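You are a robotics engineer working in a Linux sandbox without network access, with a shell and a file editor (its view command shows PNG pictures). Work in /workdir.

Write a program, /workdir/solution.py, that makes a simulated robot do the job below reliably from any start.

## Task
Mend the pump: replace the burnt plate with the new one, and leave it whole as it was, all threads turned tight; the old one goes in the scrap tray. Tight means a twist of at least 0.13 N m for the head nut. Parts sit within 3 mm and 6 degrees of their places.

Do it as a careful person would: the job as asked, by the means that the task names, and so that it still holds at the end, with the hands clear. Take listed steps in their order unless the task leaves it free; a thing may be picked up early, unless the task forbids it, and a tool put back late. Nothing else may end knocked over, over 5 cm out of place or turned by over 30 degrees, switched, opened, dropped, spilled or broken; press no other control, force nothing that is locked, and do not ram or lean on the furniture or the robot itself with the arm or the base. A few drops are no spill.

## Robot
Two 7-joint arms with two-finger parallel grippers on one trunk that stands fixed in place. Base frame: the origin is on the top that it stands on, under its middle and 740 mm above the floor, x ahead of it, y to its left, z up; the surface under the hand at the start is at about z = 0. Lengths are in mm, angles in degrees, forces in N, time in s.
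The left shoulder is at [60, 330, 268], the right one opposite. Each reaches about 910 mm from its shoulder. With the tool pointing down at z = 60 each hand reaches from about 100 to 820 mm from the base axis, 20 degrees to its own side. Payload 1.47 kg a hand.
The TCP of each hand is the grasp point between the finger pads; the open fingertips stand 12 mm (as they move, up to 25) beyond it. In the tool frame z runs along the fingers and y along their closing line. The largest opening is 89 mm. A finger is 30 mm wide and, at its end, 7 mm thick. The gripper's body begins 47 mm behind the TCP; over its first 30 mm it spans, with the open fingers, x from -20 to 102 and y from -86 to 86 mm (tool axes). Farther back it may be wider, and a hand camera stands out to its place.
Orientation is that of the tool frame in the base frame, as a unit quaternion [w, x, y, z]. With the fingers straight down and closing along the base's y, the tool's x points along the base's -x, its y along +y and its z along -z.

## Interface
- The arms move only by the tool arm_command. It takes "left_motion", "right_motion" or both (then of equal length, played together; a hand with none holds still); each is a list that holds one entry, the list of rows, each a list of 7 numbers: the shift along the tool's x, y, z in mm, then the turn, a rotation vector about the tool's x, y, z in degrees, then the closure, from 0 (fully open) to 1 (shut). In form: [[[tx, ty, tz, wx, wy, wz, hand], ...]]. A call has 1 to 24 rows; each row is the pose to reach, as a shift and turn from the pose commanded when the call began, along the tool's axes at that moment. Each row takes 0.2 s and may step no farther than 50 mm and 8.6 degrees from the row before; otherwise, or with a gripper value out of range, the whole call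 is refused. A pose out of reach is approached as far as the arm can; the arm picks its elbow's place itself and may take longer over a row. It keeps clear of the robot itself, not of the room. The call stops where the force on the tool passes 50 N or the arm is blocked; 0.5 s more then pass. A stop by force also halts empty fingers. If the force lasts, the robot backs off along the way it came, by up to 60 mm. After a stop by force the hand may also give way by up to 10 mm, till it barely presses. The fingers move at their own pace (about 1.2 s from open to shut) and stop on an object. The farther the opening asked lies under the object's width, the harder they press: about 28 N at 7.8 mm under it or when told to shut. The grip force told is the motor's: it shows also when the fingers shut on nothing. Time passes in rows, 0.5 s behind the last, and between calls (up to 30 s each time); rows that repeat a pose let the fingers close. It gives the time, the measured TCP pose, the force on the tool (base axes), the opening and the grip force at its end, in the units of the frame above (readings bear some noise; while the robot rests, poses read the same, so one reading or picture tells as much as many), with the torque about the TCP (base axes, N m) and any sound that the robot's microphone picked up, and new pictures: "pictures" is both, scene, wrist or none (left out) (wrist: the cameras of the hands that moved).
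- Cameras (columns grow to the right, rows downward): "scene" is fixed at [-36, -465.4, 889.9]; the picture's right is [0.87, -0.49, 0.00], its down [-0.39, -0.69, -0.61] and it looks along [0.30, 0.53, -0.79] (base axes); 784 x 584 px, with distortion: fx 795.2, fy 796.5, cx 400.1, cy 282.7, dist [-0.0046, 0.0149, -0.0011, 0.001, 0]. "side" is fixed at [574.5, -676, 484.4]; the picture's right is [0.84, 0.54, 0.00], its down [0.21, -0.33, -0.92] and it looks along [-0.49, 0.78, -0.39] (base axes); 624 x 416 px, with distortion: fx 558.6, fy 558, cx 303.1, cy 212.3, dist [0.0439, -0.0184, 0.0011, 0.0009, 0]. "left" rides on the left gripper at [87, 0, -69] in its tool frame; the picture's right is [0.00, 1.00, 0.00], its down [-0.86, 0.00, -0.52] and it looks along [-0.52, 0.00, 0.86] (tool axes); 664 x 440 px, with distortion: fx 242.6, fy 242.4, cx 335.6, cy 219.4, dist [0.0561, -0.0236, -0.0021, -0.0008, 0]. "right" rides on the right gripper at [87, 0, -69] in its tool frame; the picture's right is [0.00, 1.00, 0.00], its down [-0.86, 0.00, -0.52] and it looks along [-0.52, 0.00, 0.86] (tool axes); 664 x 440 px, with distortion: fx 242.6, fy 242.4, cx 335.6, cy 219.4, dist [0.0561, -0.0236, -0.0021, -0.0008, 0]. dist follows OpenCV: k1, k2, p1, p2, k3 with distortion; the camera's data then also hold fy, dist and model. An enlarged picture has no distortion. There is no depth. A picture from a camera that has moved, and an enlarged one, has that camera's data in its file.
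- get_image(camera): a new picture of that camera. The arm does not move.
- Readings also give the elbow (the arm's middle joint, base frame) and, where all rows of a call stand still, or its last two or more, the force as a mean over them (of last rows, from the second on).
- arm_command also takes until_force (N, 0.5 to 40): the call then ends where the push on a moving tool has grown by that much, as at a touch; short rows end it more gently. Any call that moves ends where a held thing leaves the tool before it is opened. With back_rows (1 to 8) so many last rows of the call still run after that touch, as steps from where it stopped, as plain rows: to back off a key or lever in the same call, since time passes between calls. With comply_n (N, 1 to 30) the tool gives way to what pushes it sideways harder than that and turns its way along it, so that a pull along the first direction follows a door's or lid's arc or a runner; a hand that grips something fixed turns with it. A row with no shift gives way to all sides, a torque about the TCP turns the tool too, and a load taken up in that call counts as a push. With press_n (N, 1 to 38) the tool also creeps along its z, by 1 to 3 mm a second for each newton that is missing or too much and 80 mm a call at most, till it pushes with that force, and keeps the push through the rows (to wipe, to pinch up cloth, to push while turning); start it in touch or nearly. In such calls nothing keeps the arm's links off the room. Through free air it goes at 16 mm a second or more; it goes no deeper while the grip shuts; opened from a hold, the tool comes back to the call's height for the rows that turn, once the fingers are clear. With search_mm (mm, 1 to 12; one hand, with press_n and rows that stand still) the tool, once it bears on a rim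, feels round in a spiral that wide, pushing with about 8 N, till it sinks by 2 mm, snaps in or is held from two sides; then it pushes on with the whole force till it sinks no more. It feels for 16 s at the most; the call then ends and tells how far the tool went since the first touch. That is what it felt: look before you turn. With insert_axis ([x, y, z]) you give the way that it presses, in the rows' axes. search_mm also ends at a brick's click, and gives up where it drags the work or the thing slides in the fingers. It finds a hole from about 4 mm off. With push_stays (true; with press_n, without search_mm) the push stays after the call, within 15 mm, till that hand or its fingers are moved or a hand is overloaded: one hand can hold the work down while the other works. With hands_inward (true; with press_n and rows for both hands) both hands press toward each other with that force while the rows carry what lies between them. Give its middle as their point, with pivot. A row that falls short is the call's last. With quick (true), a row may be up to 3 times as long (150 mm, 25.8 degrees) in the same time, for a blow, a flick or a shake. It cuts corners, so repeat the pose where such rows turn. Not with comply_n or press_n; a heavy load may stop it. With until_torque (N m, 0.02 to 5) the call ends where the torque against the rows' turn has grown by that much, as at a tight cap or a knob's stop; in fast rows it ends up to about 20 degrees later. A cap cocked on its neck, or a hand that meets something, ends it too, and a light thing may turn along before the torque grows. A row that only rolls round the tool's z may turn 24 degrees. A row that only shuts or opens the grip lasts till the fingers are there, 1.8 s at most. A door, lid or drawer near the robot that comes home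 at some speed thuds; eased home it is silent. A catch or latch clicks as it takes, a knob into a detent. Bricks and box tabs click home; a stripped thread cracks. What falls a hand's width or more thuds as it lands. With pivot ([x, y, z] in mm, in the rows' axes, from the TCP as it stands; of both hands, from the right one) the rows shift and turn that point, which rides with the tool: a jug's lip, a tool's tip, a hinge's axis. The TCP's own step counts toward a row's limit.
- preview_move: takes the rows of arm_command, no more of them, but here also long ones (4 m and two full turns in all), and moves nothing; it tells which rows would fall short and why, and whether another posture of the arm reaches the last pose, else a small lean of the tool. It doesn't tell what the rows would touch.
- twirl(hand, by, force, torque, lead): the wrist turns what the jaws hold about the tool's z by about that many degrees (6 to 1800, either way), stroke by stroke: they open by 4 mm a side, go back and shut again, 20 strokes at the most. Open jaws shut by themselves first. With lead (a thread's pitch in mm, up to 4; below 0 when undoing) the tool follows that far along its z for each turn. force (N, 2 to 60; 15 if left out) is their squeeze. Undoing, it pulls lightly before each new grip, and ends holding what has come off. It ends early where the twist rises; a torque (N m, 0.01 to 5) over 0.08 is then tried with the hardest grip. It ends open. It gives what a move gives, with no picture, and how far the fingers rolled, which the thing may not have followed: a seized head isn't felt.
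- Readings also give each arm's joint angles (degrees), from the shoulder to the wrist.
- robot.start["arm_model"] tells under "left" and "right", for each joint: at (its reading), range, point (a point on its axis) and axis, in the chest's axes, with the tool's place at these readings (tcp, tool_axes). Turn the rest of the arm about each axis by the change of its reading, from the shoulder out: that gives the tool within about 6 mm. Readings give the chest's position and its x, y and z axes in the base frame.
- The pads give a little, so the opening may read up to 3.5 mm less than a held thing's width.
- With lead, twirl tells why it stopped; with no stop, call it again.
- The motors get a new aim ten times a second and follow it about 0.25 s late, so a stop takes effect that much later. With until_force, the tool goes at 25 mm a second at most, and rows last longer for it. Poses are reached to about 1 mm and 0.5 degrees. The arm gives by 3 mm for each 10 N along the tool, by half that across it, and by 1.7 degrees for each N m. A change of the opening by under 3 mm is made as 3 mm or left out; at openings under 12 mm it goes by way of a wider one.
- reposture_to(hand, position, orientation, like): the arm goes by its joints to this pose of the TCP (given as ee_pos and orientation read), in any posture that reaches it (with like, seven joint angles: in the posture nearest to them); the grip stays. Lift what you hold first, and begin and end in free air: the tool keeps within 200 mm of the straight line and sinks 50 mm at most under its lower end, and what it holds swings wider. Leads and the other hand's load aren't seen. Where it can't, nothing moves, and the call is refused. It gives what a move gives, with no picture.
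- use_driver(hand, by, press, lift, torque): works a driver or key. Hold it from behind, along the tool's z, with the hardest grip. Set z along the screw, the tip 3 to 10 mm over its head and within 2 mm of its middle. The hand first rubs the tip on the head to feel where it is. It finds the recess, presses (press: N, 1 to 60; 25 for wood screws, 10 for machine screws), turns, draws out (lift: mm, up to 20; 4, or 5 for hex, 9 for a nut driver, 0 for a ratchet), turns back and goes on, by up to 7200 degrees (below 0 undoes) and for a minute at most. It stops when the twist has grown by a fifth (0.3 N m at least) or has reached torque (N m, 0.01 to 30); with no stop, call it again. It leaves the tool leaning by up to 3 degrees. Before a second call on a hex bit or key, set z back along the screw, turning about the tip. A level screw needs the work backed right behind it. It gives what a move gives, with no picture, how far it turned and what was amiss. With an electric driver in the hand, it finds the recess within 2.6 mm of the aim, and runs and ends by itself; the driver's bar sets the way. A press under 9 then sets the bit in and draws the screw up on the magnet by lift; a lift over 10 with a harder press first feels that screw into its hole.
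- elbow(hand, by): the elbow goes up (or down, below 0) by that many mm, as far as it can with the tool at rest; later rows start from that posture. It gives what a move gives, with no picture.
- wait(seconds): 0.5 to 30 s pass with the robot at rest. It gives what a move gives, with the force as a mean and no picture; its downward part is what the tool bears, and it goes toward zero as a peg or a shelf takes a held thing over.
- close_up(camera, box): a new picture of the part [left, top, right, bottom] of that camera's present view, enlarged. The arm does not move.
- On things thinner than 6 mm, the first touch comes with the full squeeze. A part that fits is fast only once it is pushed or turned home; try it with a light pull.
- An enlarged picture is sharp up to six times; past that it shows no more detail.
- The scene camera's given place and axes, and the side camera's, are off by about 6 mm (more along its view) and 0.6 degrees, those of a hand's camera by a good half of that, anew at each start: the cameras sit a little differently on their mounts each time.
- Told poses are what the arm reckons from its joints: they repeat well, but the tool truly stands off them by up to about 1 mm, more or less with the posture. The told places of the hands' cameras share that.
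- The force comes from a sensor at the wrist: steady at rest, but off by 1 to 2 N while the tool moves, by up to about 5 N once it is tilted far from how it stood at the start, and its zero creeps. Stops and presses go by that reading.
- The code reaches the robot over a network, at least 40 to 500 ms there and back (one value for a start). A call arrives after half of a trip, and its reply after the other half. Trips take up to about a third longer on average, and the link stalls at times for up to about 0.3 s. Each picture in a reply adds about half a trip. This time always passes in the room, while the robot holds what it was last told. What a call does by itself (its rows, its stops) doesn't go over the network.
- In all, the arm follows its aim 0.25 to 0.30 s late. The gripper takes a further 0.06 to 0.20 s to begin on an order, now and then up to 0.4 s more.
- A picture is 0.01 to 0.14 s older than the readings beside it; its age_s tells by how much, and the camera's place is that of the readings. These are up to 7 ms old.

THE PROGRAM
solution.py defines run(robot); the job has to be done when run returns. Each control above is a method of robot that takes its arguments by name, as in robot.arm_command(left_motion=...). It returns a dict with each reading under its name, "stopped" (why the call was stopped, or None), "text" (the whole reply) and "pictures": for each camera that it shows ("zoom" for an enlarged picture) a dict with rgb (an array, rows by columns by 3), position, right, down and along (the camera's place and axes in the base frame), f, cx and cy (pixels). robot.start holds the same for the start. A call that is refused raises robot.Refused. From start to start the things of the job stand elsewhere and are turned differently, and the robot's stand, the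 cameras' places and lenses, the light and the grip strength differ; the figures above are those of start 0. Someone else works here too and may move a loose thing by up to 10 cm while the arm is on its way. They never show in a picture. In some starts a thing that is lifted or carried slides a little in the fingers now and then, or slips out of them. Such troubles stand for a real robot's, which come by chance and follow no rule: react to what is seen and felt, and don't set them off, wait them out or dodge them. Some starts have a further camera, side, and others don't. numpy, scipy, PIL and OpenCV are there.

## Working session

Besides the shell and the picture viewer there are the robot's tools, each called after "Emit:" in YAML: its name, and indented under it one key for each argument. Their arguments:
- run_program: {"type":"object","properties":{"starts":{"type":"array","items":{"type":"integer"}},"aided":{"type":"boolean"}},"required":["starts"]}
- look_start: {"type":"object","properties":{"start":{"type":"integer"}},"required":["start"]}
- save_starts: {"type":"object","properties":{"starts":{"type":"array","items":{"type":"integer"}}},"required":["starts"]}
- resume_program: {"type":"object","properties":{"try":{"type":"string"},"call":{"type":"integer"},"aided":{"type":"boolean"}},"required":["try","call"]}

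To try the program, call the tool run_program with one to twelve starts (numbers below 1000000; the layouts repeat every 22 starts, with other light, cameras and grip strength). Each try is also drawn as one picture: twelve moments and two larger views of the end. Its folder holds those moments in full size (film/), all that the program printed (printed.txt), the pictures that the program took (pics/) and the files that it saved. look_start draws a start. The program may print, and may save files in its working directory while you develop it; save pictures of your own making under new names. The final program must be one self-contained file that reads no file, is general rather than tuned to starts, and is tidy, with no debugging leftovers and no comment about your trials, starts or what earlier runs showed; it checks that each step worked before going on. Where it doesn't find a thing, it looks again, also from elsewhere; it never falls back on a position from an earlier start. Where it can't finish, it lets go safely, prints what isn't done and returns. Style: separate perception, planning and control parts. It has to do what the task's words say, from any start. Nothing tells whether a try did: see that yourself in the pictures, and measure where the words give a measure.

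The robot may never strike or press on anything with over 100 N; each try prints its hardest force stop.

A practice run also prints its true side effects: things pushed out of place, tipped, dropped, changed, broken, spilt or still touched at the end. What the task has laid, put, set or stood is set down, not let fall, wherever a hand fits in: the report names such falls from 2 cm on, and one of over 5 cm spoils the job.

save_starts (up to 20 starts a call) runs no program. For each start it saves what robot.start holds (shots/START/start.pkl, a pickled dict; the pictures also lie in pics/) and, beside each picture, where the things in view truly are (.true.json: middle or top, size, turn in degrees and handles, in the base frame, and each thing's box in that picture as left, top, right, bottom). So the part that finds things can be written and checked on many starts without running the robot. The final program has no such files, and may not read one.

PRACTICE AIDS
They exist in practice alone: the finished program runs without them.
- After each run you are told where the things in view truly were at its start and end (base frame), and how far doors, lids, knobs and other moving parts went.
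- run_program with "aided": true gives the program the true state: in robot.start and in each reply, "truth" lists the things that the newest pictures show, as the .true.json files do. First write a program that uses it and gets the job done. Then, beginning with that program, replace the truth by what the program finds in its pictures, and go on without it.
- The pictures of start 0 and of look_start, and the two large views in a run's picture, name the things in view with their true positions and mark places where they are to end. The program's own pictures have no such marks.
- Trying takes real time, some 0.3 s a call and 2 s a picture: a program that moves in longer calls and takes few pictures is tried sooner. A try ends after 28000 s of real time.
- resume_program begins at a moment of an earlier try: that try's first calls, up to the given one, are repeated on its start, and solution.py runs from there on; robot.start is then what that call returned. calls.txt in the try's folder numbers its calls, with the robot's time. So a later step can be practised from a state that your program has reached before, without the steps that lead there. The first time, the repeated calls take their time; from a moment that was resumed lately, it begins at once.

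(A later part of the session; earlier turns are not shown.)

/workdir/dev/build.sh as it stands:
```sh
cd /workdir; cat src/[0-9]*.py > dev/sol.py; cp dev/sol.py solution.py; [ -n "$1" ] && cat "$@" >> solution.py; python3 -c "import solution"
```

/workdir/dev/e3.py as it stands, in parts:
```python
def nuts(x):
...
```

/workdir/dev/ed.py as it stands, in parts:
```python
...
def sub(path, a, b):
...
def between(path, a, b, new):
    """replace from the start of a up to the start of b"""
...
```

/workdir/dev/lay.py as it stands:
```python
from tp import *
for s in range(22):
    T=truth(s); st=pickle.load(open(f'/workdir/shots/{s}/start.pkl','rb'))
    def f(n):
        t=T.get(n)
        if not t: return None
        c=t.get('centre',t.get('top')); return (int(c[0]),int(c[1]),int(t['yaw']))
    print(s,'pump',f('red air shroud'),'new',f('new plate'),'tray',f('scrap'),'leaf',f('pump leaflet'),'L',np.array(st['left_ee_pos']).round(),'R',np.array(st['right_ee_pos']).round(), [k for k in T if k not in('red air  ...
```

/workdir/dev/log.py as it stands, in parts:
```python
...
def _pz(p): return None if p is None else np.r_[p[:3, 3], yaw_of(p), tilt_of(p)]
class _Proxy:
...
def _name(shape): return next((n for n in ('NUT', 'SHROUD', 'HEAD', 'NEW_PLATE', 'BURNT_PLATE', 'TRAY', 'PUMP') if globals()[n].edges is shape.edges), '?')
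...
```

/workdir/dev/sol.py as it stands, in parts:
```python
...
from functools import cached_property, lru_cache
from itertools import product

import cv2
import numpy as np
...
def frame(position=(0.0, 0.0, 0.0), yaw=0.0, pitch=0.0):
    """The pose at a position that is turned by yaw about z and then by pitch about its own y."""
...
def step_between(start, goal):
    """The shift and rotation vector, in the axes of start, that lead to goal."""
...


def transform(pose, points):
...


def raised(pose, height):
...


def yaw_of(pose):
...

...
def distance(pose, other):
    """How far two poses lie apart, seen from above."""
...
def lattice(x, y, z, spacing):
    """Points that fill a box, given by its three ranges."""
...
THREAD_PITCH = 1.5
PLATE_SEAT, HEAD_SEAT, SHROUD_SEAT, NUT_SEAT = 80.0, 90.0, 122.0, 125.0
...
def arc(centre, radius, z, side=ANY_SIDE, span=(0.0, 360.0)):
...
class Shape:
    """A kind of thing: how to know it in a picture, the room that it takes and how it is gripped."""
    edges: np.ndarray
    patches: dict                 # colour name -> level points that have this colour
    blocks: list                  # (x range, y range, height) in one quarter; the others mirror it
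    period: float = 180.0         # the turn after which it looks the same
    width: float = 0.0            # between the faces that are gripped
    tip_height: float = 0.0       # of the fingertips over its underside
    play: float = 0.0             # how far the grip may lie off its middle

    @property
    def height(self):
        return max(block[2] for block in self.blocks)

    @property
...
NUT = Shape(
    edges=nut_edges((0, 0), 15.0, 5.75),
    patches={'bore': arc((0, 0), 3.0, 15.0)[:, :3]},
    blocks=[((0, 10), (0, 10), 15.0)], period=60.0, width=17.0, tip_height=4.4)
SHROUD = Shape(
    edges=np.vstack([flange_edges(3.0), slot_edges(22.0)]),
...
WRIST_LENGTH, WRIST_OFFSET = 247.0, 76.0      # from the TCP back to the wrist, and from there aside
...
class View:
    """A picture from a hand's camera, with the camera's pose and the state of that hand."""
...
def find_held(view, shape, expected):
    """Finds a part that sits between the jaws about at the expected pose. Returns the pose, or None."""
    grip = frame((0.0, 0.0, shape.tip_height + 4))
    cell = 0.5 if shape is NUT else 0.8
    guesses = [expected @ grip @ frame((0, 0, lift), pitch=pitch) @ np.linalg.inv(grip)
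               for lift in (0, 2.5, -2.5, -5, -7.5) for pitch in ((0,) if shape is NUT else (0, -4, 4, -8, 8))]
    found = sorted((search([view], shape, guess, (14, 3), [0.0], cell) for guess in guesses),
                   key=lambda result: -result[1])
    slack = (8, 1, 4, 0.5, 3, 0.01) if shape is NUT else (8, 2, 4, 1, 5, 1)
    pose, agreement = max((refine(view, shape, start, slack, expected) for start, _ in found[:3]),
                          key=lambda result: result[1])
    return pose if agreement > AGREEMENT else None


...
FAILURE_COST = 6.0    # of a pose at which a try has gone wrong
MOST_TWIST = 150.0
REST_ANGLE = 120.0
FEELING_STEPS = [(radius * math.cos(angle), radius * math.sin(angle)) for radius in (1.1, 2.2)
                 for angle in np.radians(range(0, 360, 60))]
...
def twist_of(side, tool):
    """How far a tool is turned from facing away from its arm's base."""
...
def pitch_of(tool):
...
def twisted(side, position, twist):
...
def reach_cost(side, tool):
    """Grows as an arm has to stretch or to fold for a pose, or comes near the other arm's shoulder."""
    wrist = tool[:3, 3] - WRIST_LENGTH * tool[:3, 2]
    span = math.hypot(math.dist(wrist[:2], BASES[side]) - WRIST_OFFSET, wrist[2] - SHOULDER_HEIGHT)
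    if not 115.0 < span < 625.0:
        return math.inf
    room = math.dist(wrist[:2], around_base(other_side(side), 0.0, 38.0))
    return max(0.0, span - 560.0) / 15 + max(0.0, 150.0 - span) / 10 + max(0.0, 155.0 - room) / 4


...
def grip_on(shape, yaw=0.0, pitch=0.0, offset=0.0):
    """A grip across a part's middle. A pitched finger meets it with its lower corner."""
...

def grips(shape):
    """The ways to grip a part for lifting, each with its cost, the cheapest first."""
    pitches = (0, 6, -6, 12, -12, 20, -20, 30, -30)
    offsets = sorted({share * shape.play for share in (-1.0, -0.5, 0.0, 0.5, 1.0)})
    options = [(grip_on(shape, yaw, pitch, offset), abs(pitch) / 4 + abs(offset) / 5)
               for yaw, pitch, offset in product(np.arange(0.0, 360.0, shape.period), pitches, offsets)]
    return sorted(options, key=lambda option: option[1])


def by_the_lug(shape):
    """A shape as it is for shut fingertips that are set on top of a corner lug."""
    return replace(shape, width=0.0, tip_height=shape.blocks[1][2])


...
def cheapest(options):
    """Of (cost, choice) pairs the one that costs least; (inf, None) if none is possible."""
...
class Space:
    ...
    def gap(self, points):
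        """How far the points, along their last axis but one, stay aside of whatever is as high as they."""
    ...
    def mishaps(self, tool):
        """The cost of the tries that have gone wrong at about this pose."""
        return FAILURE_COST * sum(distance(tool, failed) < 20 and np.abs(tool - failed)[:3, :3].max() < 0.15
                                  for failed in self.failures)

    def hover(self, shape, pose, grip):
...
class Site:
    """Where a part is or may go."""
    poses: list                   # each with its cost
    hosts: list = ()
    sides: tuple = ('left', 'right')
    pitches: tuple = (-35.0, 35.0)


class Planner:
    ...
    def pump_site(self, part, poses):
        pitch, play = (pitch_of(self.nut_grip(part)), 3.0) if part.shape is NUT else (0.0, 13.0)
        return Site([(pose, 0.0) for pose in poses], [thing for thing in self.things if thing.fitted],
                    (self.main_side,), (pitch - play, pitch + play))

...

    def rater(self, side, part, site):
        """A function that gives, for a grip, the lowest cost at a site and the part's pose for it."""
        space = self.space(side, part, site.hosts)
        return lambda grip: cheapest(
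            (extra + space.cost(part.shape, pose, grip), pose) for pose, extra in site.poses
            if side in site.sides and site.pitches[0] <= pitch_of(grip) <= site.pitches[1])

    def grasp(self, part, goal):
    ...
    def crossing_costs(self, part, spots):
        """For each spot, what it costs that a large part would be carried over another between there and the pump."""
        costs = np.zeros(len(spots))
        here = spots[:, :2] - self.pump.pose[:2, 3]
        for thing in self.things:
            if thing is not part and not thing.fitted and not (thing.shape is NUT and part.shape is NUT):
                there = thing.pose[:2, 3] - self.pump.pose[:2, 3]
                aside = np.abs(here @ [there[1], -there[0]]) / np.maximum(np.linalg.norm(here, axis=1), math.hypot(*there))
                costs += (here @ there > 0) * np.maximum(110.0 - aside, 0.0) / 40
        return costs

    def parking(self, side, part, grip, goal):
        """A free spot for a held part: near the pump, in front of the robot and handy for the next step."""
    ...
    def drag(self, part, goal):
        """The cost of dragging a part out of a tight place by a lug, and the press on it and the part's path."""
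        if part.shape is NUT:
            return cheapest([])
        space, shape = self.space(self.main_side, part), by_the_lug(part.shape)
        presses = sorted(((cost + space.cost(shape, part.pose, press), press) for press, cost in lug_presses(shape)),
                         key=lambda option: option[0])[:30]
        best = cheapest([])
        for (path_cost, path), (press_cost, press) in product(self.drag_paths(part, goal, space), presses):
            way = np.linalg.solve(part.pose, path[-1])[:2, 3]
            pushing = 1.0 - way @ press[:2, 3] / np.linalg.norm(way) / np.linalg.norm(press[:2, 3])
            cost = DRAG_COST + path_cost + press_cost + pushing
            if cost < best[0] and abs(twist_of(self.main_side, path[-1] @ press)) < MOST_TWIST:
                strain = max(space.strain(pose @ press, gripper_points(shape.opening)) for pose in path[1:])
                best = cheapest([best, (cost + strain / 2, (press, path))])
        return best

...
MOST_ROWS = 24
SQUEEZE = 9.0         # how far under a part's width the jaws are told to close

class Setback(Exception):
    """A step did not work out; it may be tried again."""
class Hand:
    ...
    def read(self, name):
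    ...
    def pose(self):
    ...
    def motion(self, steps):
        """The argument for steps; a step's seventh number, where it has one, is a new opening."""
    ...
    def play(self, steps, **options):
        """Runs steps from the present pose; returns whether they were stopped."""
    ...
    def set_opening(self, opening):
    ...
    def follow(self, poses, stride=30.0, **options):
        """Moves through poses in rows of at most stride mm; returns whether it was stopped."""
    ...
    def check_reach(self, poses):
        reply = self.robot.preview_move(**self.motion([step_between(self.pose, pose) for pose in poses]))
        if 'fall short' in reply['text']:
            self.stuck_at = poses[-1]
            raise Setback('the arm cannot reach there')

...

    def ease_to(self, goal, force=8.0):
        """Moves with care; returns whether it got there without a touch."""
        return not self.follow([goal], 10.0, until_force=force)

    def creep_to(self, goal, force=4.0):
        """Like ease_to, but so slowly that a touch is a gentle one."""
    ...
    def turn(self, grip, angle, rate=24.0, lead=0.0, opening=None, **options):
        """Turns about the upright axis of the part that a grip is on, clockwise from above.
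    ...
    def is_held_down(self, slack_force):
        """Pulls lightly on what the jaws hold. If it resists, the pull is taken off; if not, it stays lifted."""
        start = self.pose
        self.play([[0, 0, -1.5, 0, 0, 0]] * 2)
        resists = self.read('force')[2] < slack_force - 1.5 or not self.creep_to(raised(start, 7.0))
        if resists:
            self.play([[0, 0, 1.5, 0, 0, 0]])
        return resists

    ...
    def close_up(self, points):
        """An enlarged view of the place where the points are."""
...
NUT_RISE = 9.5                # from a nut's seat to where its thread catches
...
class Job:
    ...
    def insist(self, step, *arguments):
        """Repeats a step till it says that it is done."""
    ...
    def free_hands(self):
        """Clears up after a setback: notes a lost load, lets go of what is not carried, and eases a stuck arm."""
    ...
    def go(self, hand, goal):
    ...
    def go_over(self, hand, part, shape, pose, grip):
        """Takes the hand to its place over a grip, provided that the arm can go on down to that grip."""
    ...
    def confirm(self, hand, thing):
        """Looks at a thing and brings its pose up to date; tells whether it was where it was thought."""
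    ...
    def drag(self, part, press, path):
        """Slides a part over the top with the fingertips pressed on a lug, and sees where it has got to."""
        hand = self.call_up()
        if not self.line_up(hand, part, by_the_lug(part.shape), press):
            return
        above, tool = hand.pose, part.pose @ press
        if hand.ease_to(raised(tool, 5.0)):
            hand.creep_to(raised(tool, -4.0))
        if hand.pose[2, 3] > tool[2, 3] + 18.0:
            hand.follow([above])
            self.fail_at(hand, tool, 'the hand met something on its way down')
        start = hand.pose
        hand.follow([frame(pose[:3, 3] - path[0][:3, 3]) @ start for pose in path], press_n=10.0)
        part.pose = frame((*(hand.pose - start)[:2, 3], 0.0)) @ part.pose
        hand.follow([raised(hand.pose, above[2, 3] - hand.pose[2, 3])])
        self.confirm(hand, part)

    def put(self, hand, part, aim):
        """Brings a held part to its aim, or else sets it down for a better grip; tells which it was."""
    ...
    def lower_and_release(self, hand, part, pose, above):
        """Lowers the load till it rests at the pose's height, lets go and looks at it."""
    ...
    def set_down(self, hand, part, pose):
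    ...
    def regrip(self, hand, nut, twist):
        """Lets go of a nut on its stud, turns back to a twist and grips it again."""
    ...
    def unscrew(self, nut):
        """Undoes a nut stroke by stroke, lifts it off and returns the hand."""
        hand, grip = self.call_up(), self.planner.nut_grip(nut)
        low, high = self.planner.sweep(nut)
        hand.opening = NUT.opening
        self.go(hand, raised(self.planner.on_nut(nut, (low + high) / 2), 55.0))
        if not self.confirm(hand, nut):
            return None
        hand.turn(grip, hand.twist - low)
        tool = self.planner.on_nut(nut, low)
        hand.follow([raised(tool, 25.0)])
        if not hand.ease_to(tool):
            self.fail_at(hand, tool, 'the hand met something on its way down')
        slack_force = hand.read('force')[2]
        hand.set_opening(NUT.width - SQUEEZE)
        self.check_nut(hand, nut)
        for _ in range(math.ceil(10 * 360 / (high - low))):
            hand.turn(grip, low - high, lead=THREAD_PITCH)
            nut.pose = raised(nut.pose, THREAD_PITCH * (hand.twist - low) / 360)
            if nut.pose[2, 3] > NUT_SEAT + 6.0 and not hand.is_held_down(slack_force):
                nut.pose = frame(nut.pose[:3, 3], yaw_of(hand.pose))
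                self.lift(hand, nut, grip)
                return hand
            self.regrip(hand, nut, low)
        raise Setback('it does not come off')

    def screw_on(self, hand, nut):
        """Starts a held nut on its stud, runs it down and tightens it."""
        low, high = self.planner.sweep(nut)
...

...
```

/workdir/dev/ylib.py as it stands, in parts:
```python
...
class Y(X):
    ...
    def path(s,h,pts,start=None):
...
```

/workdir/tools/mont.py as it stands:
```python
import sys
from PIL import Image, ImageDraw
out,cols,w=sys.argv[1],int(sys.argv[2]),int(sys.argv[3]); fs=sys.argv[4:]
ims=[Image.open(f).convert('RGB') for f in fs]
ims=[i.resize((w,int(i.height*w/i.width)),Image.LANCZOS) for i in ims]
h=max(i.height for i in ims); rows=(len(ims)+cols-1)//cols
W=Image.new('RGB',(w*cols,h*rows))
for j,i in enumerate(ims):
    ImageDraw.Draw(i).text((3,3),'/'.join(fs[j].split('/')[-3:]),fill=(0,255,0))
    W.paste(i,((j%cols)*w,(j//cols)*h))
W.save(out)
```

```bash
cd /workdir; echo 22;  python3 dev/v.py 019_start22 340 362 230 -J; grep "fall short" runs/019_start22/log.txt | tail -9 | cut -c1-130; grep ">> put_in_tray\|>> set_down" runs/019_start22/log.txt | tail -12 | uniq -c; python3 dev/v.py 019_start33 440 452 230 -J | cut -c1-200
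```

```text
22
340 arm r t637 1 [0 0 0 0 0 0 0.2] p [440.8,-295.1,34.1] hd 29.2 F [-0.2,-1.1,-0.4] Tz 0.0 w 71.5 J [13,6,-8,147,2,26,-25] ez 553 
341 arm r t638 4 [-0.7 -0.4 -107.4 0.4 0.2 -0.5 0.2] p [439.2,-295.5,142.3] hd 29.7 F [0.0,-0.9,-0.3] Tz 0.01 w 71.5 J [13,-10,-8,143,-1,47,-24] ez 566 
 # 342 rest HEAD exp [439.91 -295.13 0 30 0.] diff [0.7 -0.56 -0.06 -0.22 -0.01 -0.47] [0.92] 
<< grasp 4.5 ('right',array([-1.09,0 ,26.97,0 ,168.]))
344 arm r t644 19 [-97. -313.8 -70.2 6. 10.7 -60.4 0.2] p [199.4,-72.5,215.0] hd 90.5 F [-0.2,-0.9,-0.4] Tz 0.01 w 71.5 J [49,-46,7,159,14,57,-43] ez 510 
 # 346 rest BURNT_PLATE exp [199.91 -70.13 80 90.3 0.] diff [-0.29 -0.42 0.17 0.13 0.25 -0.01] [0.71] 
348 arm r t646 1 [1.1 0.8 0.3 0.2 -0.2 0 0.2] p [200.6,-70.9,214.8] hd 90.3 F [-0.2,-1.2,-0.4] Tz 0.02 w 71.5 J [49,-45,7,159,14,57,-43] ez 512 
349 arm r t651 11 [-23.5 -0.5 105.2 0.1 -0.3 0 0.2] {uf: 8.0} p [199.3,-72.5,106.0] hd 90.4 F [0.2,-0.9,-0.6] Tz 0.02 w 71.5 J [52,-31,8,170,20,32,-46] ez 546 
350 arm r t652 1 [0 0 0 0 0 0 0.5] p [199.5,-72.3,106.3] hd 90.4 F [1.1,-1.2,0.9] Tz 0.1 w 51.9 J [52,-31,8,170,20,32,-46] ez 546 
351 arm r t657 11 [22.1 -0.1 -106. 0 0 0 0.5] {uf: 18.0} p [199.8,-72.3,215.2] hd 90.4 F [-0.1,-1.1,-5.6] Tz 0.01 w 51.9 J [49,-45,7,158,14,57,-42] ez 512 
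 # 353 held BURNT_PLATE exp [199.7 -71.12 188.03 90.43 0.31] diff [0.85 -0.3 0.52 -0.63 0.54 -0.03] [0.93,0.93,0.68] 
>> put_in_tray burnt plate
354 preview right hand would fall short: row 5,6 (row 5: the arm would meet the other arm; short by 18.0 mm and 1.0 degrees; another posture of the arm reaches the last pose)
!! SETBACK in put_in_tray the arm cannot reach there
!! SETBACK in carry the arm cannot reach there
355 arm r t661 7 [11. 10.1 -43.7 -3.3 -11.4 30.3 0.5] p [210.2,-69.4,259.9] hd 60.3 F [0.0,-1.2,-5.8] Tz 0.01 w 51.9 J [38,-37,18,143,11,73,-11] ez 532 
 # 357 held BURNT_PLATE exp [208.69 -72.82 233.43 60.2 12.62] diff [0.05 0.1 -0.25 -0.19 -0.14 0.05] [0.9,0.9,0.67] 
>> put_in_tray burnt plate
358 preview right hand would fall short: row 5 (row 5: the arm would meet the other arm; short by 8.0 mm and 1.0 degrees; another posture of the arm reaches the last pose)
!! SETBACK in put_in_tray the arm cannot reach there
!! SETBACK in carry the arm cannot reach there
359 arm r t665 3 [-0.7 0.2 -0.3 0.1 0.1 0.3 0.5] p [210.5,-71.0,259.8] hd 59.8 F [-0.4,-1.0,-5.7] Tz 0.0 w 51.9 J [51,-36,7,143,4,72,-4] ez 537 
 # 361 held BURNT_PLATE exp [208.73 -74.01 233.36 59.94 12.34] diff [-0.12 0.06 0.34 0.12 0.03 -0.05] [0.93,0.67,0.92] 
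>> put_in_tray burnt plate
362 preview right hand would fall short: row 4,5,6 (row 4: the arm would meet the other arm; short by 15.0 mm and 4.0 degrees; another posture of the arm reaches the last pose)
!! SETBACK in put_in_tray the arm cannot reach there
!! SETBACK in carry the arm cannot reach there
362 preview right hand would fall short: row 4, 5, 6 (row 4: the arm would meet the other arm; short by 15.0 mm and 4.0 degrees; a
366 preview right hand would fall short: row 5, 6 (row 5: the arm would meet the other arm; short by 32.0 mm and 1.0 degrees; anot
370 preview right hand would fall short: row 5, 6 (row 5: the arm would meet the other arm; short by 21.0 mm and 1.0 degrees; anot
374 preview right hand would fall short: row 6, 7 (row 6: the arm would meet the other arm; short by 85.0 mm and 14.0 degrees; ano
378 preview right hand would fall short: row 5 (row 5: the arm would meet the other arm; short by 11.0 mm and 1.0 degrees; another
382 preview right hand would fall short: row 4, 5, 6 (row 4: the arm would meet the other arm; short by 16.0 mm and 5.0 degrees; a
386 preview right hand would fall short: row 5, 6 (row 5: the arm would meet the other arm; short by 32.0 mm and 1.0 degrees; anot
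390 preview right hand would fall short: row 5, 6 (row 5: the arm would meet the other arm; short by 23.0 mm and 1.0 degrees; anot
394 preview right hand would fall short: row 5 (row 5: the arm would meet the other arm; short by 9.0 mm and 1.0 degrees; another 
     11 >> put_in_tray burnt plate
      1 >> set_down burnt plate
441 arm r t1010 1 [-0.2 0.2 0 -0.3 0.2 -0.1 0.4] p [160.7,-119.8,138.9] hd 29.8 F [0.9,1.4,-0.8] Tz -0.01 w 53.6 J [59,-45,6,169,5,56,31] ez 511 
442 arm r t1016 11 [-0.3 -0.2 108.3 0.1 -0.1 -0.1 0.4] {uf: 8.0} p [160.8,-119.9,30.4] hd 29.8 F [0.8,0.9,-0.7] Tz 0.01 w 53.6 J [58,-20,9,176,7,23,30] ez 561 
443 arm r t1017 1 [0 0 0 0 0 0 0.7] p [160.8,-119.9,30.5] hd 29.8 F [0.8,0.9,-0.5] Tz 0.01 w 24.8 J [58,-20,9,176,7,23,30] ez 561 
444 arm r t1019 1 [0 0 0 0 0 0 0.4] p [160.8,-119.9,30.5] hd 29.8 F [1.0,1.2,-0.8] Tz 0.01 w 53.6 J [58,-20,9,176,7,23,30] ez 561 
445 arm r t1021 4 [0.1 0.1 -108.4 0 0 0 0.4] p [160.1,-119.9,138.6] hd 29.8 F [1.1,1.3,-1.1] Tz 0.0 w 53.6 J [59,-46,6,169,5,56,31] ez 511 
!! SETBACK in carry the jaws did not close on it
<< grasp 3.3 ('right',array([0 ,0 ,30.63,180 ,180.]))
<< grasp 3.3 ('right',array([0 ,0 ,30.63,180 ,180.]))
446 preview right hand would fall short: row 8 (row 8: the arm would meet the robot's body; short by 67.0 mm and 0.0 degrees; another posture of the arm reaches the last pose)
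!! SETBACK in carry the arm cannot reach there
447 arm r t1024 8 [68.5 -18.4 -121.1 0 -0.3 -30.2 0.4] p [210.6,-69.4,260.6] hd 60.3 F [0.9,1.3,-0.7] Tz 0.01 w 53.6 J [64,-35,-4,143,-2,72,2] ez 538 
<< grasp 3.6 ('right',array([1.52,0 ,33.21,0 ,168.]))
<< grasp 3.6 ('right',array([1.52,0 ,33.21,0 ,168.]))
450 arm r t1029 8 [-67.3 -17.4 119.7 3.1 -11.7 30.3 0.4] p [161.5,-119.7,141.1] hd 29.9 F [0.8,1.3,-0.9] Tz 0.02 w 53.6 J [58,-33,1,160,7,64,25] ez 543 
 # 452 rest SHROUD exp [160.57 -119.95 0 29.88 0.] diff None [0.31] 
>> find_again shroud
```

```bash
cd /workdir; python3 tools/mont.py /tmp/a.png 2 600 runs/019_start23/v440_held.png runs/019_start23/v450_held.png runs/019_start33/v452_rest.png runs/019_start26/v712_rest.png; python3 dev/v.py 019_start33 436 441 170; python3 dev/v.py 019_start33 453 458 170
```

```text
437 arm r t1006 18 [151.5 -89.7 85.4 0.6 -0.3 60 0.4] p [160.4,-119.8,138.5] hd 29.7 F [1.0,1.4,-0.8] Tz 0.01 w 53.6 ez 428 
 # 439 rest SHROUD exp [160.64 -119.74 0 29.88 0.] diff [-0.29 -0.13 -0.3 0.24 0.04 0.] [0.95] 
441 arm r t1010 1 [-0.2 0.2 0 -0.3 0.2 -0.1 0.4] p [160.7,-119.8,138.9] hd 29.8 F [0.9,1.4,-0.8] Tz -0.01 w 53.6 ez 511 
453 arm r t1035 11 [25.9 40.8 -198.8 3.6 12. 29.8 0.4] p [240.9,-121.1,330.3] hd 0.0 F [0.7,1.4,-0.7] Tz 0.01 w 53.6 ez 527 
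 # search SHROUD [88.22 -154.6 0 29.88 0.] 0.8
 # 456 rest SHROUD exp [88.22 -154.6 0 29.88 0.] diff [-0.62 -0.49 -0.98 0.09 0.04 0.52] [0.94] 
<< grasp 4.9 ('right',array([1.52,0 ,33.21,0 ,168.]))
>> drag shroud
<< drag 5.5
<< grasp 4.9 ('right',array([1.52,0 ,33.21,0 ,168.]))
458 arm r t1044 17 [-150.3 33.7 189.9 -3.5 -11.6 -30.1 0.4] p [89.7,-153.8,139.5] hd 30.0 F [0.8,1.2,-0.9] Tz 0.02 w 53.6 ez 490 
```

View /tmp/a.png

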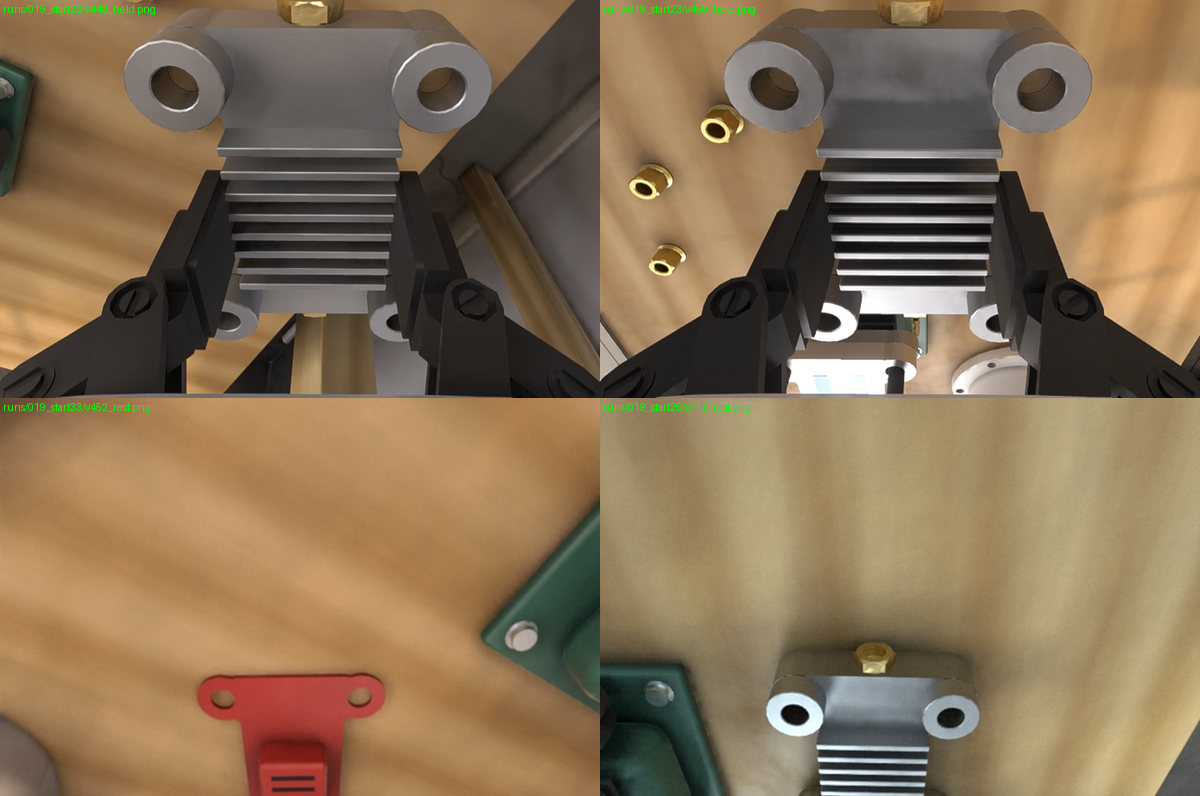

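```bash
cd /workdir; rm -rf src_v019; cp -r src src_v019; cat dev/ed.py; cd dev; python3 - <<'E'
from ed import *
# preview rows past half a turn
sub(C,'''        reply = self.robot.preview_move(**self.motion([step_between(self.pose, pose) for pose in poses]))
''','''        steps = [step_between(self.pose, pose) for pose in poses]
        for before, step in zip(steps, steps[1:]):
            other_way = step[3:] * (1.0 - 360.0 / max(np.linalg.norm(step[3:]), 1e-6))
            step[3:] = min((step[3:], other_way), key=lambda turn: math.dist(turn, before[3:]))
        reply = self.robot.preview_move(**self.motion(steps))
''')
# pull without side load
sub(C,'''        start = self.pose
        self.play([[0, 0, -1.5, 0, 0, 0]] * 2)
        resists = self.read('force')[2] < slack_force - 1.5 or not self.creep_to(raised(start, 7.0))
''','''        start = self.pose
        side_load = np.subtract(self.read('force'), slack_force) @ start[:3, :2]
        self.play([[*(SIDEWAYS_GIVE * side_load), -1.5, 0, 0, 0]] * 2)
        resists = self.read('force')[2] < slack_force[2] - 1.5 or not self.creep_to(raised(start, 7.0))
''')
sub(C,'''SQUEEZE = 9.0 ''','''SIDEWAYS_GIVE = 0.15  # of the arm, in mm for each N
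SQUEEZE = 9.0 ''')
s=open(J).read(); s=s.replace("slack_force = hand.read('force')[2]","slack_force = hand.read('force')"); open(J,'w').write(s)
# drag
sub(P,'''    """A shape as it is for shut fingertips that are set on top of a corner lug."""
    return replace(shape, width=0.0,''','''    """A shape as it is for fingertips that are set on top of a corner lug, to either side of its bore."""
    return replace(shape, width=6.0,''')
sub(J,'''        hand.follow([raised(hand.pose, above[2, 3] - hand.pose[2, 3])])
        self.confirm(hand, part)

    def put(''','''        hand.play([step_between(hand.pose, raised(hand.pose, 20.0))])
        hand.rise_to(above)
        self.confirm(hand, part)

    def put(''')
sub(C,'''    def ease_to(self''','''    def rise_to(self, pose):
        """Moves straight up to the height of a pose."""
        self.follow([raised(self.pose, pose[2, 3] - self.pose[2, 3])])

    def ease_to(self''')
sub(J,'''            hand.follow([raised(hand.pose, above[2, 3] - hand.pose[2, 3])])
''','''            hand.rise_to(above)
''')
# idle shoulder, failures
sub(P,'max(0.0, 155.0 - room) / 4','(max(0.0, 165.0 - room) / 10) ** 2')
sub(P,'''        """The cost of the tries that have gone wrong at about this pose."""
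        return FAILURE_COST * sum(distance(tool, failed) < 20 and np.abs(tool - failed)[:3, :3].max() < 0.15
                                  for failed in self.failures)
''','''        """The cost of the tries that have gone wrong near this pose; those with the same attitude weigh most."""
        return sum(FAILURE_COST * (1.0 if np.abs(tool - failed)[:3, :3].max() < 0.15 else 0.3)
                   for failed in self.failures if distance(tool, failed) < 40.0)
''')
# deep slides
between(V,"    guesses = [expected @ grip @ frame((0, 0, lift)","    found = sorted(",'''    guesses = [expected @ grip @ frame((0, 0, lift), pitch=pitch) @ np.linalg.inv(grip)
               for lift in np.arange(2.5, shape.tip_height - shape.height, -2.5)
               for pitch in ((0,) if shape is NUT else (0, -4, 4, -8, 8))]
''')
sub(V,"slack = (8, 1, 4, 0.5, 3, 0.01) if shape is NUT else (8, 2, 4, 1, 5, 1)","slack = (8, 1, 4, 0.5, 3, 0.01) if shape is NUT else (8, 2, 6, 1, 5, 1)")
E
sh build.sh; grep -n "def between" -A8 ed.py; cat > t15.py <<'E'
import sys,pickle,glob,time; sys.path.insert(0,'/workdir/dev')
from sol import *; import sol
np.set_printoptions(precision=1,suppress=True)
def load(f):
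    d,name,exp,a=pickle.load(open(f,'rb')); v=View.__new__(View); v.__dict__.update(d); v.rgb=np.float32(v.rgb); return v,getattr(sol,name),exp,a
r0=sol.refine; Q=[]
def rf(*a,**k):
    r=r0(*a,**k); Q.append(round(r[1],2)); return r
sol.refine=rf
for f in sorted(glob.glob('/workdir/runs/019_*/v*_held.pkl')):
    v,s,exp,a=load(f); Q.clear(); t=time.time(); p=find_held(v,s,exp)
    print(f[14:],s.width,None if p is None else step_between(exp,p),Q,round(time.time()-t,1))
E
python3 t15.py
```

```text
C='/workdir/src/4_control.py'; J='/workdir/src/5_job.py'; P='/workdir/src/3_planning.py'; M='/workdir/src/1_models.py'; V='/workdir/src/2_perception.py'
def sub(path, a, b):
    s=open(path).read(); assert s.count(a)==1, (path,s.count(a),a); open(path,'w').write(s.replace(a,b))
def between(path, a, b, new):
    """replace from the start of a up to the start of b"""
    s=open(path).read(); assert s.count(a)==1,(s.count(a),a); i=s.index(a); j=s.index(b,i+1) if b else len(s)
    open(path,'w').write(s[:i]+new+s[j:])
4:def between(path, a, b, new):
5-    """replace from the start of a up to the start of b"""
6-    s=open(path).read(); assert s.count(a)==1,(s.count(a),a); i=s.index(a); j=s.index(b,i+1) if b else len(s)
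7-    open(path,'w').write(s[:i]+new+s[j:])
019_start22/v330_held.pkl 52.0 [-0.4  0.1 -5.4 -0.3 -0.   0.1] [0.76, 0.78, 0.55] 1.8
019_start23/v347_held.pkl 52.0 [-0.2  0.3 -3.6  0.6  0.4 -0.2] [0.87, 0.85, 0.72] 1.8
019_start23/v440_held.pkl 52.0 [ -0.4   0.  -15.3  -0.2   0.1  -0.2] [0.84, 0.86, 0.85] 1.5
019_start23/v445_held.pkl 52.0 [ -0.6   0.8 -14.9   0.2   0.4  -0.3] [0.87, 0.87, 0.85] 1.7
019_start23/v450_held.pkl 52.0 [ -0.8   0.2 -14.9   0.2   0.5  -0.3] [0.88, 0.89, 0.89] 1.5
019_start23/v454_held.pkl 52.0 [ -0.4   0.3 -14.7   0.1   0.2  -0.4] [0.91, 0.9, 0.9] 1.8
019_start23/v459_held.pkl 52.0 [  0.2   0.4 -14.9   0.3   0.3  -0.3] [0.93, 0.92, 0.91] 1.6
019_start24/v371_held.pkl 52.0 [-0.6 -0.1 -3.9 -1.1  2.3  0.3] [0.94, 0.7, 0.68] 0.8
019_start26/v628_held.pkl 52.0 [ 0.4  0.1 -4.9 -0.2  0.1 -0. ] [0.89, 0.88, 0.86] 1.6
019_start26/v651_held.pkl 52.0 [ 0.1 -0.1 -4.9  0.1  0.1 -0.2] [0.95, 0.56, 0.59] 0.8
019_start26/v786_held.pkl 17.0 [ 3.6  0.  -1.3 -0.2 -3.1 -0. ] [0.91, 0.91, 0.91] 0.2
019_start29/v360_held.pkl 52.0 [-0.2  0.  -3.7  0.9  0.8 -0.4] [0.96, 0.96, 0.68] 0.8
019_start29/v438_held.pkl 52.0 [-0.  -0.1 -4.5 -0.2  0.  -0. ] [0.89, 0.89, 0.68] 1.6
019_start30/v390_held.pkl 52.0 [-0.2  0.1 -5.2  0.1  0.1 -0.1] [0.96, 0.68, 0.96] 0.8
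019_start30/v447_held.pkl 52.0 [ 0.1  0.1 -6.1 -0.1 -0.1 -0.1] [0.78, 0.8, 0.43] 1.5
019_start36/v327_held.pkl 34.0 [ 0.   0.7 -3.8  0.1  0.3  0.1] [0.96, 0.96, 0.94] 1.5
019_start36/v352_held.pkl 52.0 [-1.  -0.  -6.1  0.   0.3 -0.2] [0.89, 0.88, 0.67] 1.6
019_start36/v459_held.pkl 52.0 [ 0.4 -0.4 -4.3 -0.3 -0.2  0.1] [0.81, 0.81, 0.64] 1.8
019_start40/v317_held.pkl 52.0 [-0.2  0.1 -6.3 -0.1  0.2  0.1] [0.86, 0.86, 0.71] 1.7
019_start40/v396_held.pkl 52.0 [-0.1  0.4 -4.7  0.3  0.2 -0.1] [0.99, 0.99, 0.72] 1.0
019_start40/v420_held.pkl 52.0 [-0.1 -0.1 -3.8  0.5 -0.1 -0.1] [0.82, 0.83, 0.53] 1.6
```

```bash
cd /workdir/dev; python3 - <<'E'
from ed import *
sub(M,"    period: float = 180.0         # the turn after which it looks the same\n","    period: float = 180.0         # the turn from one pair of faces that can be gripped to the next\n")
sub(M,'''SHROUD = Shape(''','''UPTURNED_NUT = replace(NUT, width=18.5)
LYING_NUT = replace(UPTURNED_NUT, blocks=[((0, 8), (0, 10), 19.0)], period=90.0, tip_height=1.8)   # its top to +x
TUMBLED_NUTS = (UPTURNED_NUT, LYING_NUT)
NUT_SHAPES = (NUT, *TUMBLED_NUTS)
SHROUD = Shape(''')
sub(M,"from itertools import product\n","from itertools import product\nfrom typing import Callable\n")
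sub(P,'''def grips(shape):
    """The ways to grip a part for lifting, each with its cost, the cheapest first."""
''','''def tipping_grip(shape):
    """A grip with the edge of the pads, so that they stay off the top when the nut is tipped away from them."""
    return grip_on(shape, offset=11.0)


def grips(shape):
    """The ways to grip a part for lifting, each with its cost, the cheapest first."""
''')
sub(P,'''    return sorted(options, key=lambda option: option[1])
''','''    return sorted(options + [(tipping_grip(shape), 2.0)] * (shape in TUMBLED_NUTS), key=lambda option: option[1])
''')
sub(P,"    pitches: tuple = (-35.0, 35.0)\n","    admits: Callable = lambda grip: True\n")
sub(P,"(self.main_side,), (pitch - play, pitch + play))","(self.main_side,), lambda grip: abs(pitch_of(grip) - pitch) < play)")
sub(P,"if side in site.sides and site.pitches[0] <= pitch_of(grip) <= site.pitches[1])","if side in site.sides and site.admits(grip))")
sub(P,'''        return lambda grip: cheapest(
            (extra + space.cost(part.shape, pose, grip), pose) for pose, extra in site.poses
            if side in site.sides and site.admits(grip))
''','''        return lambda grip: cheapest((extra + space.cost(part.shape, pose, grip), pose) for pose, extra
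                                     in (site.poses if side in site.sides and site.admits(grip) else ()))
''')
sub(P,'''    def rater(self''','''    def tipping_site(self, nut):
        """Free spots on which a tumbled nut is let down so tilted that it falls on to a full quarter turn."""
        space, poses = self.space(self.main_side, nut), []
        wrist = arc((0.0, 0.0), 80.0, 0.0)[::40, :3] - [0.0, 0.0, 60.0]
        for spot, yaw in product(lattice((240, 540), (-700, 700), (7, 7), 50.0), range(0, 360, 30)):
            pose = frame(spot, yaw, -TIPPING_ANGLE)
            behind = transform(pose @ tipping_grip(nut.shape), (0.0, 0.0, -WRIST_LENGTH))
            if space.gap(spot[None]) > 55.0 and space.gap(behind + wrist) > 10.0:
                poses.append((pose, distance(pose, nut.pose) / 150))
        return Site(sorted(poses, key=lambda option: option[1])[:200],
                    admits=lambda grip: np.allclose(grip, tipping_grip(nut.shape)))

    def rater(self''')
sub(P,"MOST_TWIST = 150.0\n","MOST_TWIST = 150.0\nTIPPING_ANGLE = 60.0\n")
sub(P,"not (thing.shape is NUT and part.shape is NUT)","not {thing.shape, part.shape} <= set(NUT_SHAPES)")
sub(P,'''        if part.shape is NUT:
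            return cheapest([])''','''        if part.shape in NUT_SHAPES:
            return cheapest([])''')
# unscrew
between(J,"        slack_force = hand.read('force')\n        hand.set_opening(NUT.width - SQUEEZE)","    def screw_on",'''        slack_force, thread_end = hand.read('force'), NUT_SEAT + NUT_RISE
        for _ in range(math.ceil(10 * 360 / (high - low))):
            # A nut that has dropped onto its stud does not turn back until it has been turned on a little.
            run_up = 40.0 * (nut.pose[2, 3] > thread_end - 1.5)
            self.regrip(hand, nut, low + run_up)
            if run_up:
                hand.turn(grip, run_up, 8.0)
            hand.turn(grip, low - high, lead=THREAD_PITCH)
            rise = THREAD_PITCH * (hand.twist - low - run_up) / 360
            nut.pose = raised(nut.pose, min(rise, thread_end - nut.pose[2, 3]))
            if nut.pose[2, 3] > NUT_SEAT + 6.0 and not hand.is_held_down(slack_force):
                nut.pose = frame(nut.pose[:3, 3], yaw_of(hand.pose))
                self.lift(hand, nut, grip)
                return hand
        raise Setback('it does not come off')

''')
E
cat > e22.py <<'E'

def run(robot):
    global _LOG
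    _LOG = open('log.txt', 'w')
    r = _Proxy(robot); job = Job(r); P = job.planner; rng = np.random.default_rng(int(abs(robot.start['left_ee_pos'][0]) * 10))
    job.insist(job.survey); job.insist(job.measure_pump)
    def truths():
        return [x for x in (robot.get_image(camera=P.main_side).get('truth') or []) if x['name'] == 'head nut']
    def near(pose):
        c = [x for x in truths() if x['centre'][2] < 100]
        return min(c, key=lambda x: math.dist(x['centre'][:2], pose[:2, 3])) if c else None
    def save(tag, v, x):
        v = copy.copy(v); v.rgb = v.rgb.astype(np.uint8)
        pickle.dump((dict(v.__dict__), x), open(f'{tag}.pkl', 'wb')); cv2.imwrite(f'{tag}.png', v.rgb[..., ::-1])
    def tip(h, nut):
        for _ in range(4):
            try:
                job.free_hands()
                site = P.tipping_site(nut); site.admits = lambda g: True
                cost, pose = P.rater(h.side, nut, site)(h.grip)
                print('tip at', _pz(pose), round(cost, 1), 'twist', round(twist_of(h.side, pose @ h.grip)))
                job.go_over(h, nut, nut.shape, pose, h.grip); above = h.pose
                job.lower_and_release(h, nut, pose, above); print('  J', h.read('joint angles'))
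                nut.pose = frame((*pose[:2, 3], 0), yaw_of(pose)); return
            except Setback as e: print(e)
    def views(h, nut, tag):
        job.go(h, twisted(h.side, (*nut.pose[:2, 3], 150), 0))
        x = near(nut.pose); print(tag, x)
        nut.pose[:2, 3] = x['centre'][:2]
        for j, tw in enumerate((0, 100)):
            h.opening = 30.5
            job.go(h, twisted(h.side, (*nut.pose[:2, 3], 85), tw))
            save(f'{tag}_near{j}', h.close_up(lattice((-30, 30), (-30, 30), (0, 15), 100.0) + nut.pose[:3, 3]), (x, tag, yaw_of(nut.pose)))
    for k, nut in enumerate(job.nuts[:3]):
        h = None
        while h is None: h = job.unscrew(nut)
        if k == 2:
            pose = P.parking(h.side, nut, h.grip, None); job.set_down(h, nut, pose); views(h, nut, f'n{k}_up'); continue
        tip(h, nut); nut.shape = LYING_NUT; nut.pose = nut.pose @ frame(yaw=180); views(h, nut, f'n{k}_lying')
        if k == 1:
            nut.pose = nut.pose @ frame(yaw=180); g = tipping_grip(LYING_NUT)
            job.go_over(h, nut, nut.shape, nut.pose, g); h.ease_to(nut.pose @ g); h.set_opening(9.5); print('width', h.read('width')); job.lift(h, nut, g)
            tip(h, nut); nut.shape = UPTURNED_NUT; views(h, nut, f'n{k}_upturned')
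    h.opening = 89
    mid = np.mean([n.pose[:3, 3] for n in job.nuts[:3]], 0); mid = (mid + P.pump.pose[:3, 3]) / 2
    for j, tw in enumerate((0, 90, -90)):
        job.go(h, twisted(h.side, (max(mid[0], 270), mid[1], 330), tw))
        t = truths()
        save(f'far{j}', h.close_up(lattice((-170, 170), (-170, 170), (0, 0), 170.0) + mid), (t, [(_n.name, _name(_n.shape), _n.pose) for _n in P.things]))
        for k, n in enumerate(job.nuts[:3]):
            save(f'n{k}_zoom{j}', h.close_up(lattice((-30, 30), (-30, 30), (0, 15), 100.0) + n.pose[:3, 3]), (near(n.pose), ('lying', 'upturned', 'up')[k], yaw_of(n.pose)))
E
sh build.sh dev/log.py dev/e22.py; cd ..; python3 dev/lay.py 2>/dev/null | head -24
```

```text
0 pump (200, -70, -90) new (184, -221, -135) tray (213, 283, -104) leaf (468, 98, -78) L [383.  84. 382.] R [ 389. -250.  351.] []
1 pump (200, -470, -90) new (104, -653, -36) tray (170, -162, -80) leaf None L [316. -54. 389.] R [  68. -731.  369.] ['red-handled valve', 'push-in gauge', 'push-in coupler', 'white flow valve', 'bronze silencer', 'black end cap']
2 pump (250, -420, -90) new (138, -533, -85) tray (191, -170, -57) leaf (508, -235, -93) L [318. -38. 406.] R [  68. -730.  325.] ['red-handled valve', 'push-in gauge', 'bronze silencer', 'push-in coupler', 'white flow valve', 'black end cap']
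3 pump (250, -220, -90) new (264, -390, -151) tray (138, 45, -85) leaf (525, -23, -71) L [319. -35. 394.] R [ 394. -442.  416.] ['scrap tray']
4 pump (200, -470, -90) new (173, -682, -101) tray (169, -179, -93) leaf None L [463.  -9. 338.] R [  69. -731.  380.] ['red-handled valve', 'push-in coupler', 'push-in gauge', 'white flow valve', 'bronze silencer']
5 pump (250, -220, -90) new (218, -72, -103) tray (157, 134, -66) leaf (586, -259, -77) L [315. -60. 393.] R [ 389. -429.  383.] []
6 pump (200, -70, -90) new (101, -196, 127) tray (83, 155, -101) leaf (573, -24, -91) L [385.  68. 347.] R [ 276. -277.  422.] []
7 pump (200, -470, -90) new (321, -645, 104) tray (182, -203, -89) leaf (521, -257, -106) L [316. -51. 370.] R [  68. -730.  324.] ['red-handled valve', 'push-in gauge', 'push-in coupler', 'white flow valve', 'bronze silencer']
8 pump (200, -170, -90) new (344, -382, -114) tray (150, 159, -106) leaf (553, -190, -90) L [319. -31. 389.] R [ 434. -451.  382.] []
9 pump (250, -220, -90) new (342, -138, -53) tray (165, 139, -119) leaf (572, -57, -79) L [385. -70. 363.] R [ 430. -446.  406.] []
10 pump (250, -220, -90) new (197, -367, 64) tray (228, 115, -113) leaf (546, -66, -103) L [462. -30. 351.] R [ 330. -370.  376.] ['scrap tray']
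11 pump (250, -270, -90) new (258, -471, 38) tray (207, 92, -125) leaf (507, -66, -107) L [388. -56. 332.] R [ 395. -449.  322.] ['scrap tray', 'red-handled valve', 'push-in gauge']
12 pump (200, -120, -90) new (318, -212, 82) tray (171, 144, -92) leaf (538, -69, -97) L [392. -15. 382.] R [ 337. -317.  345.] []
13 pump (250, -220, -90) new (368, -191, -58) tray (167, 55, -106) leaf (573, -77, -88) L [316. -56. 409.] R [ 372. -522.  360.] ['scrap tray']
14 pump (200, -170, -90) new (269, -348, 173) tray (201, 109, -92) leaf (491, -39, -91) L [391. -29. 322.] R [ 378. -446.  351.] ['scrap tray']
15 pump (200, -70, -90) new (338, -218, -2) tray (217, 152, -92) leaf (559, 41, -94) L [462.  23. 380.] R [ 331. -210.  364.] []
16 pump (250, -220, -90) new (372, -429, 137) tray (129, 142, -97) leaf (590, -156, -87) L [391. -19. 423.] R [ 345. -365.  372.] []
17 pump (200, -70, -90) new (270, -287, -31) tray (230, 232, -71) leaf (504, -22, -94) L [387.  61. 339.] R [ 354. -297.  330.] ['scrap tray']
18 pump (200, -70, -90) new (113, -213, -176) tray (258, 245, -116) leaf (571, -38, -89) L [384.  79. 398.] R [ 395. -241.  334.] ['scrap tray']
19 pump (250, -220, -90) new (272, -396, 25) tray (173, 144, -127) leaf (524, -110, -90) L [391. -12. 417.] R [ 412. -486.  332.] []
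20 pump (250, -220, -90) new (270, -376, 50) tray (299, 127, -89) leaf (545, -81, -105) L [318. -30. 389.] R [ 399. -498.  327.] ['scrap tray']
21 pump (200, -220, -90) new (79, -189, 48) tray (251, 125, -70) leaf (528, -222, -81) L [315. -61. 418.] R [ 378. -464.  423.] []
```

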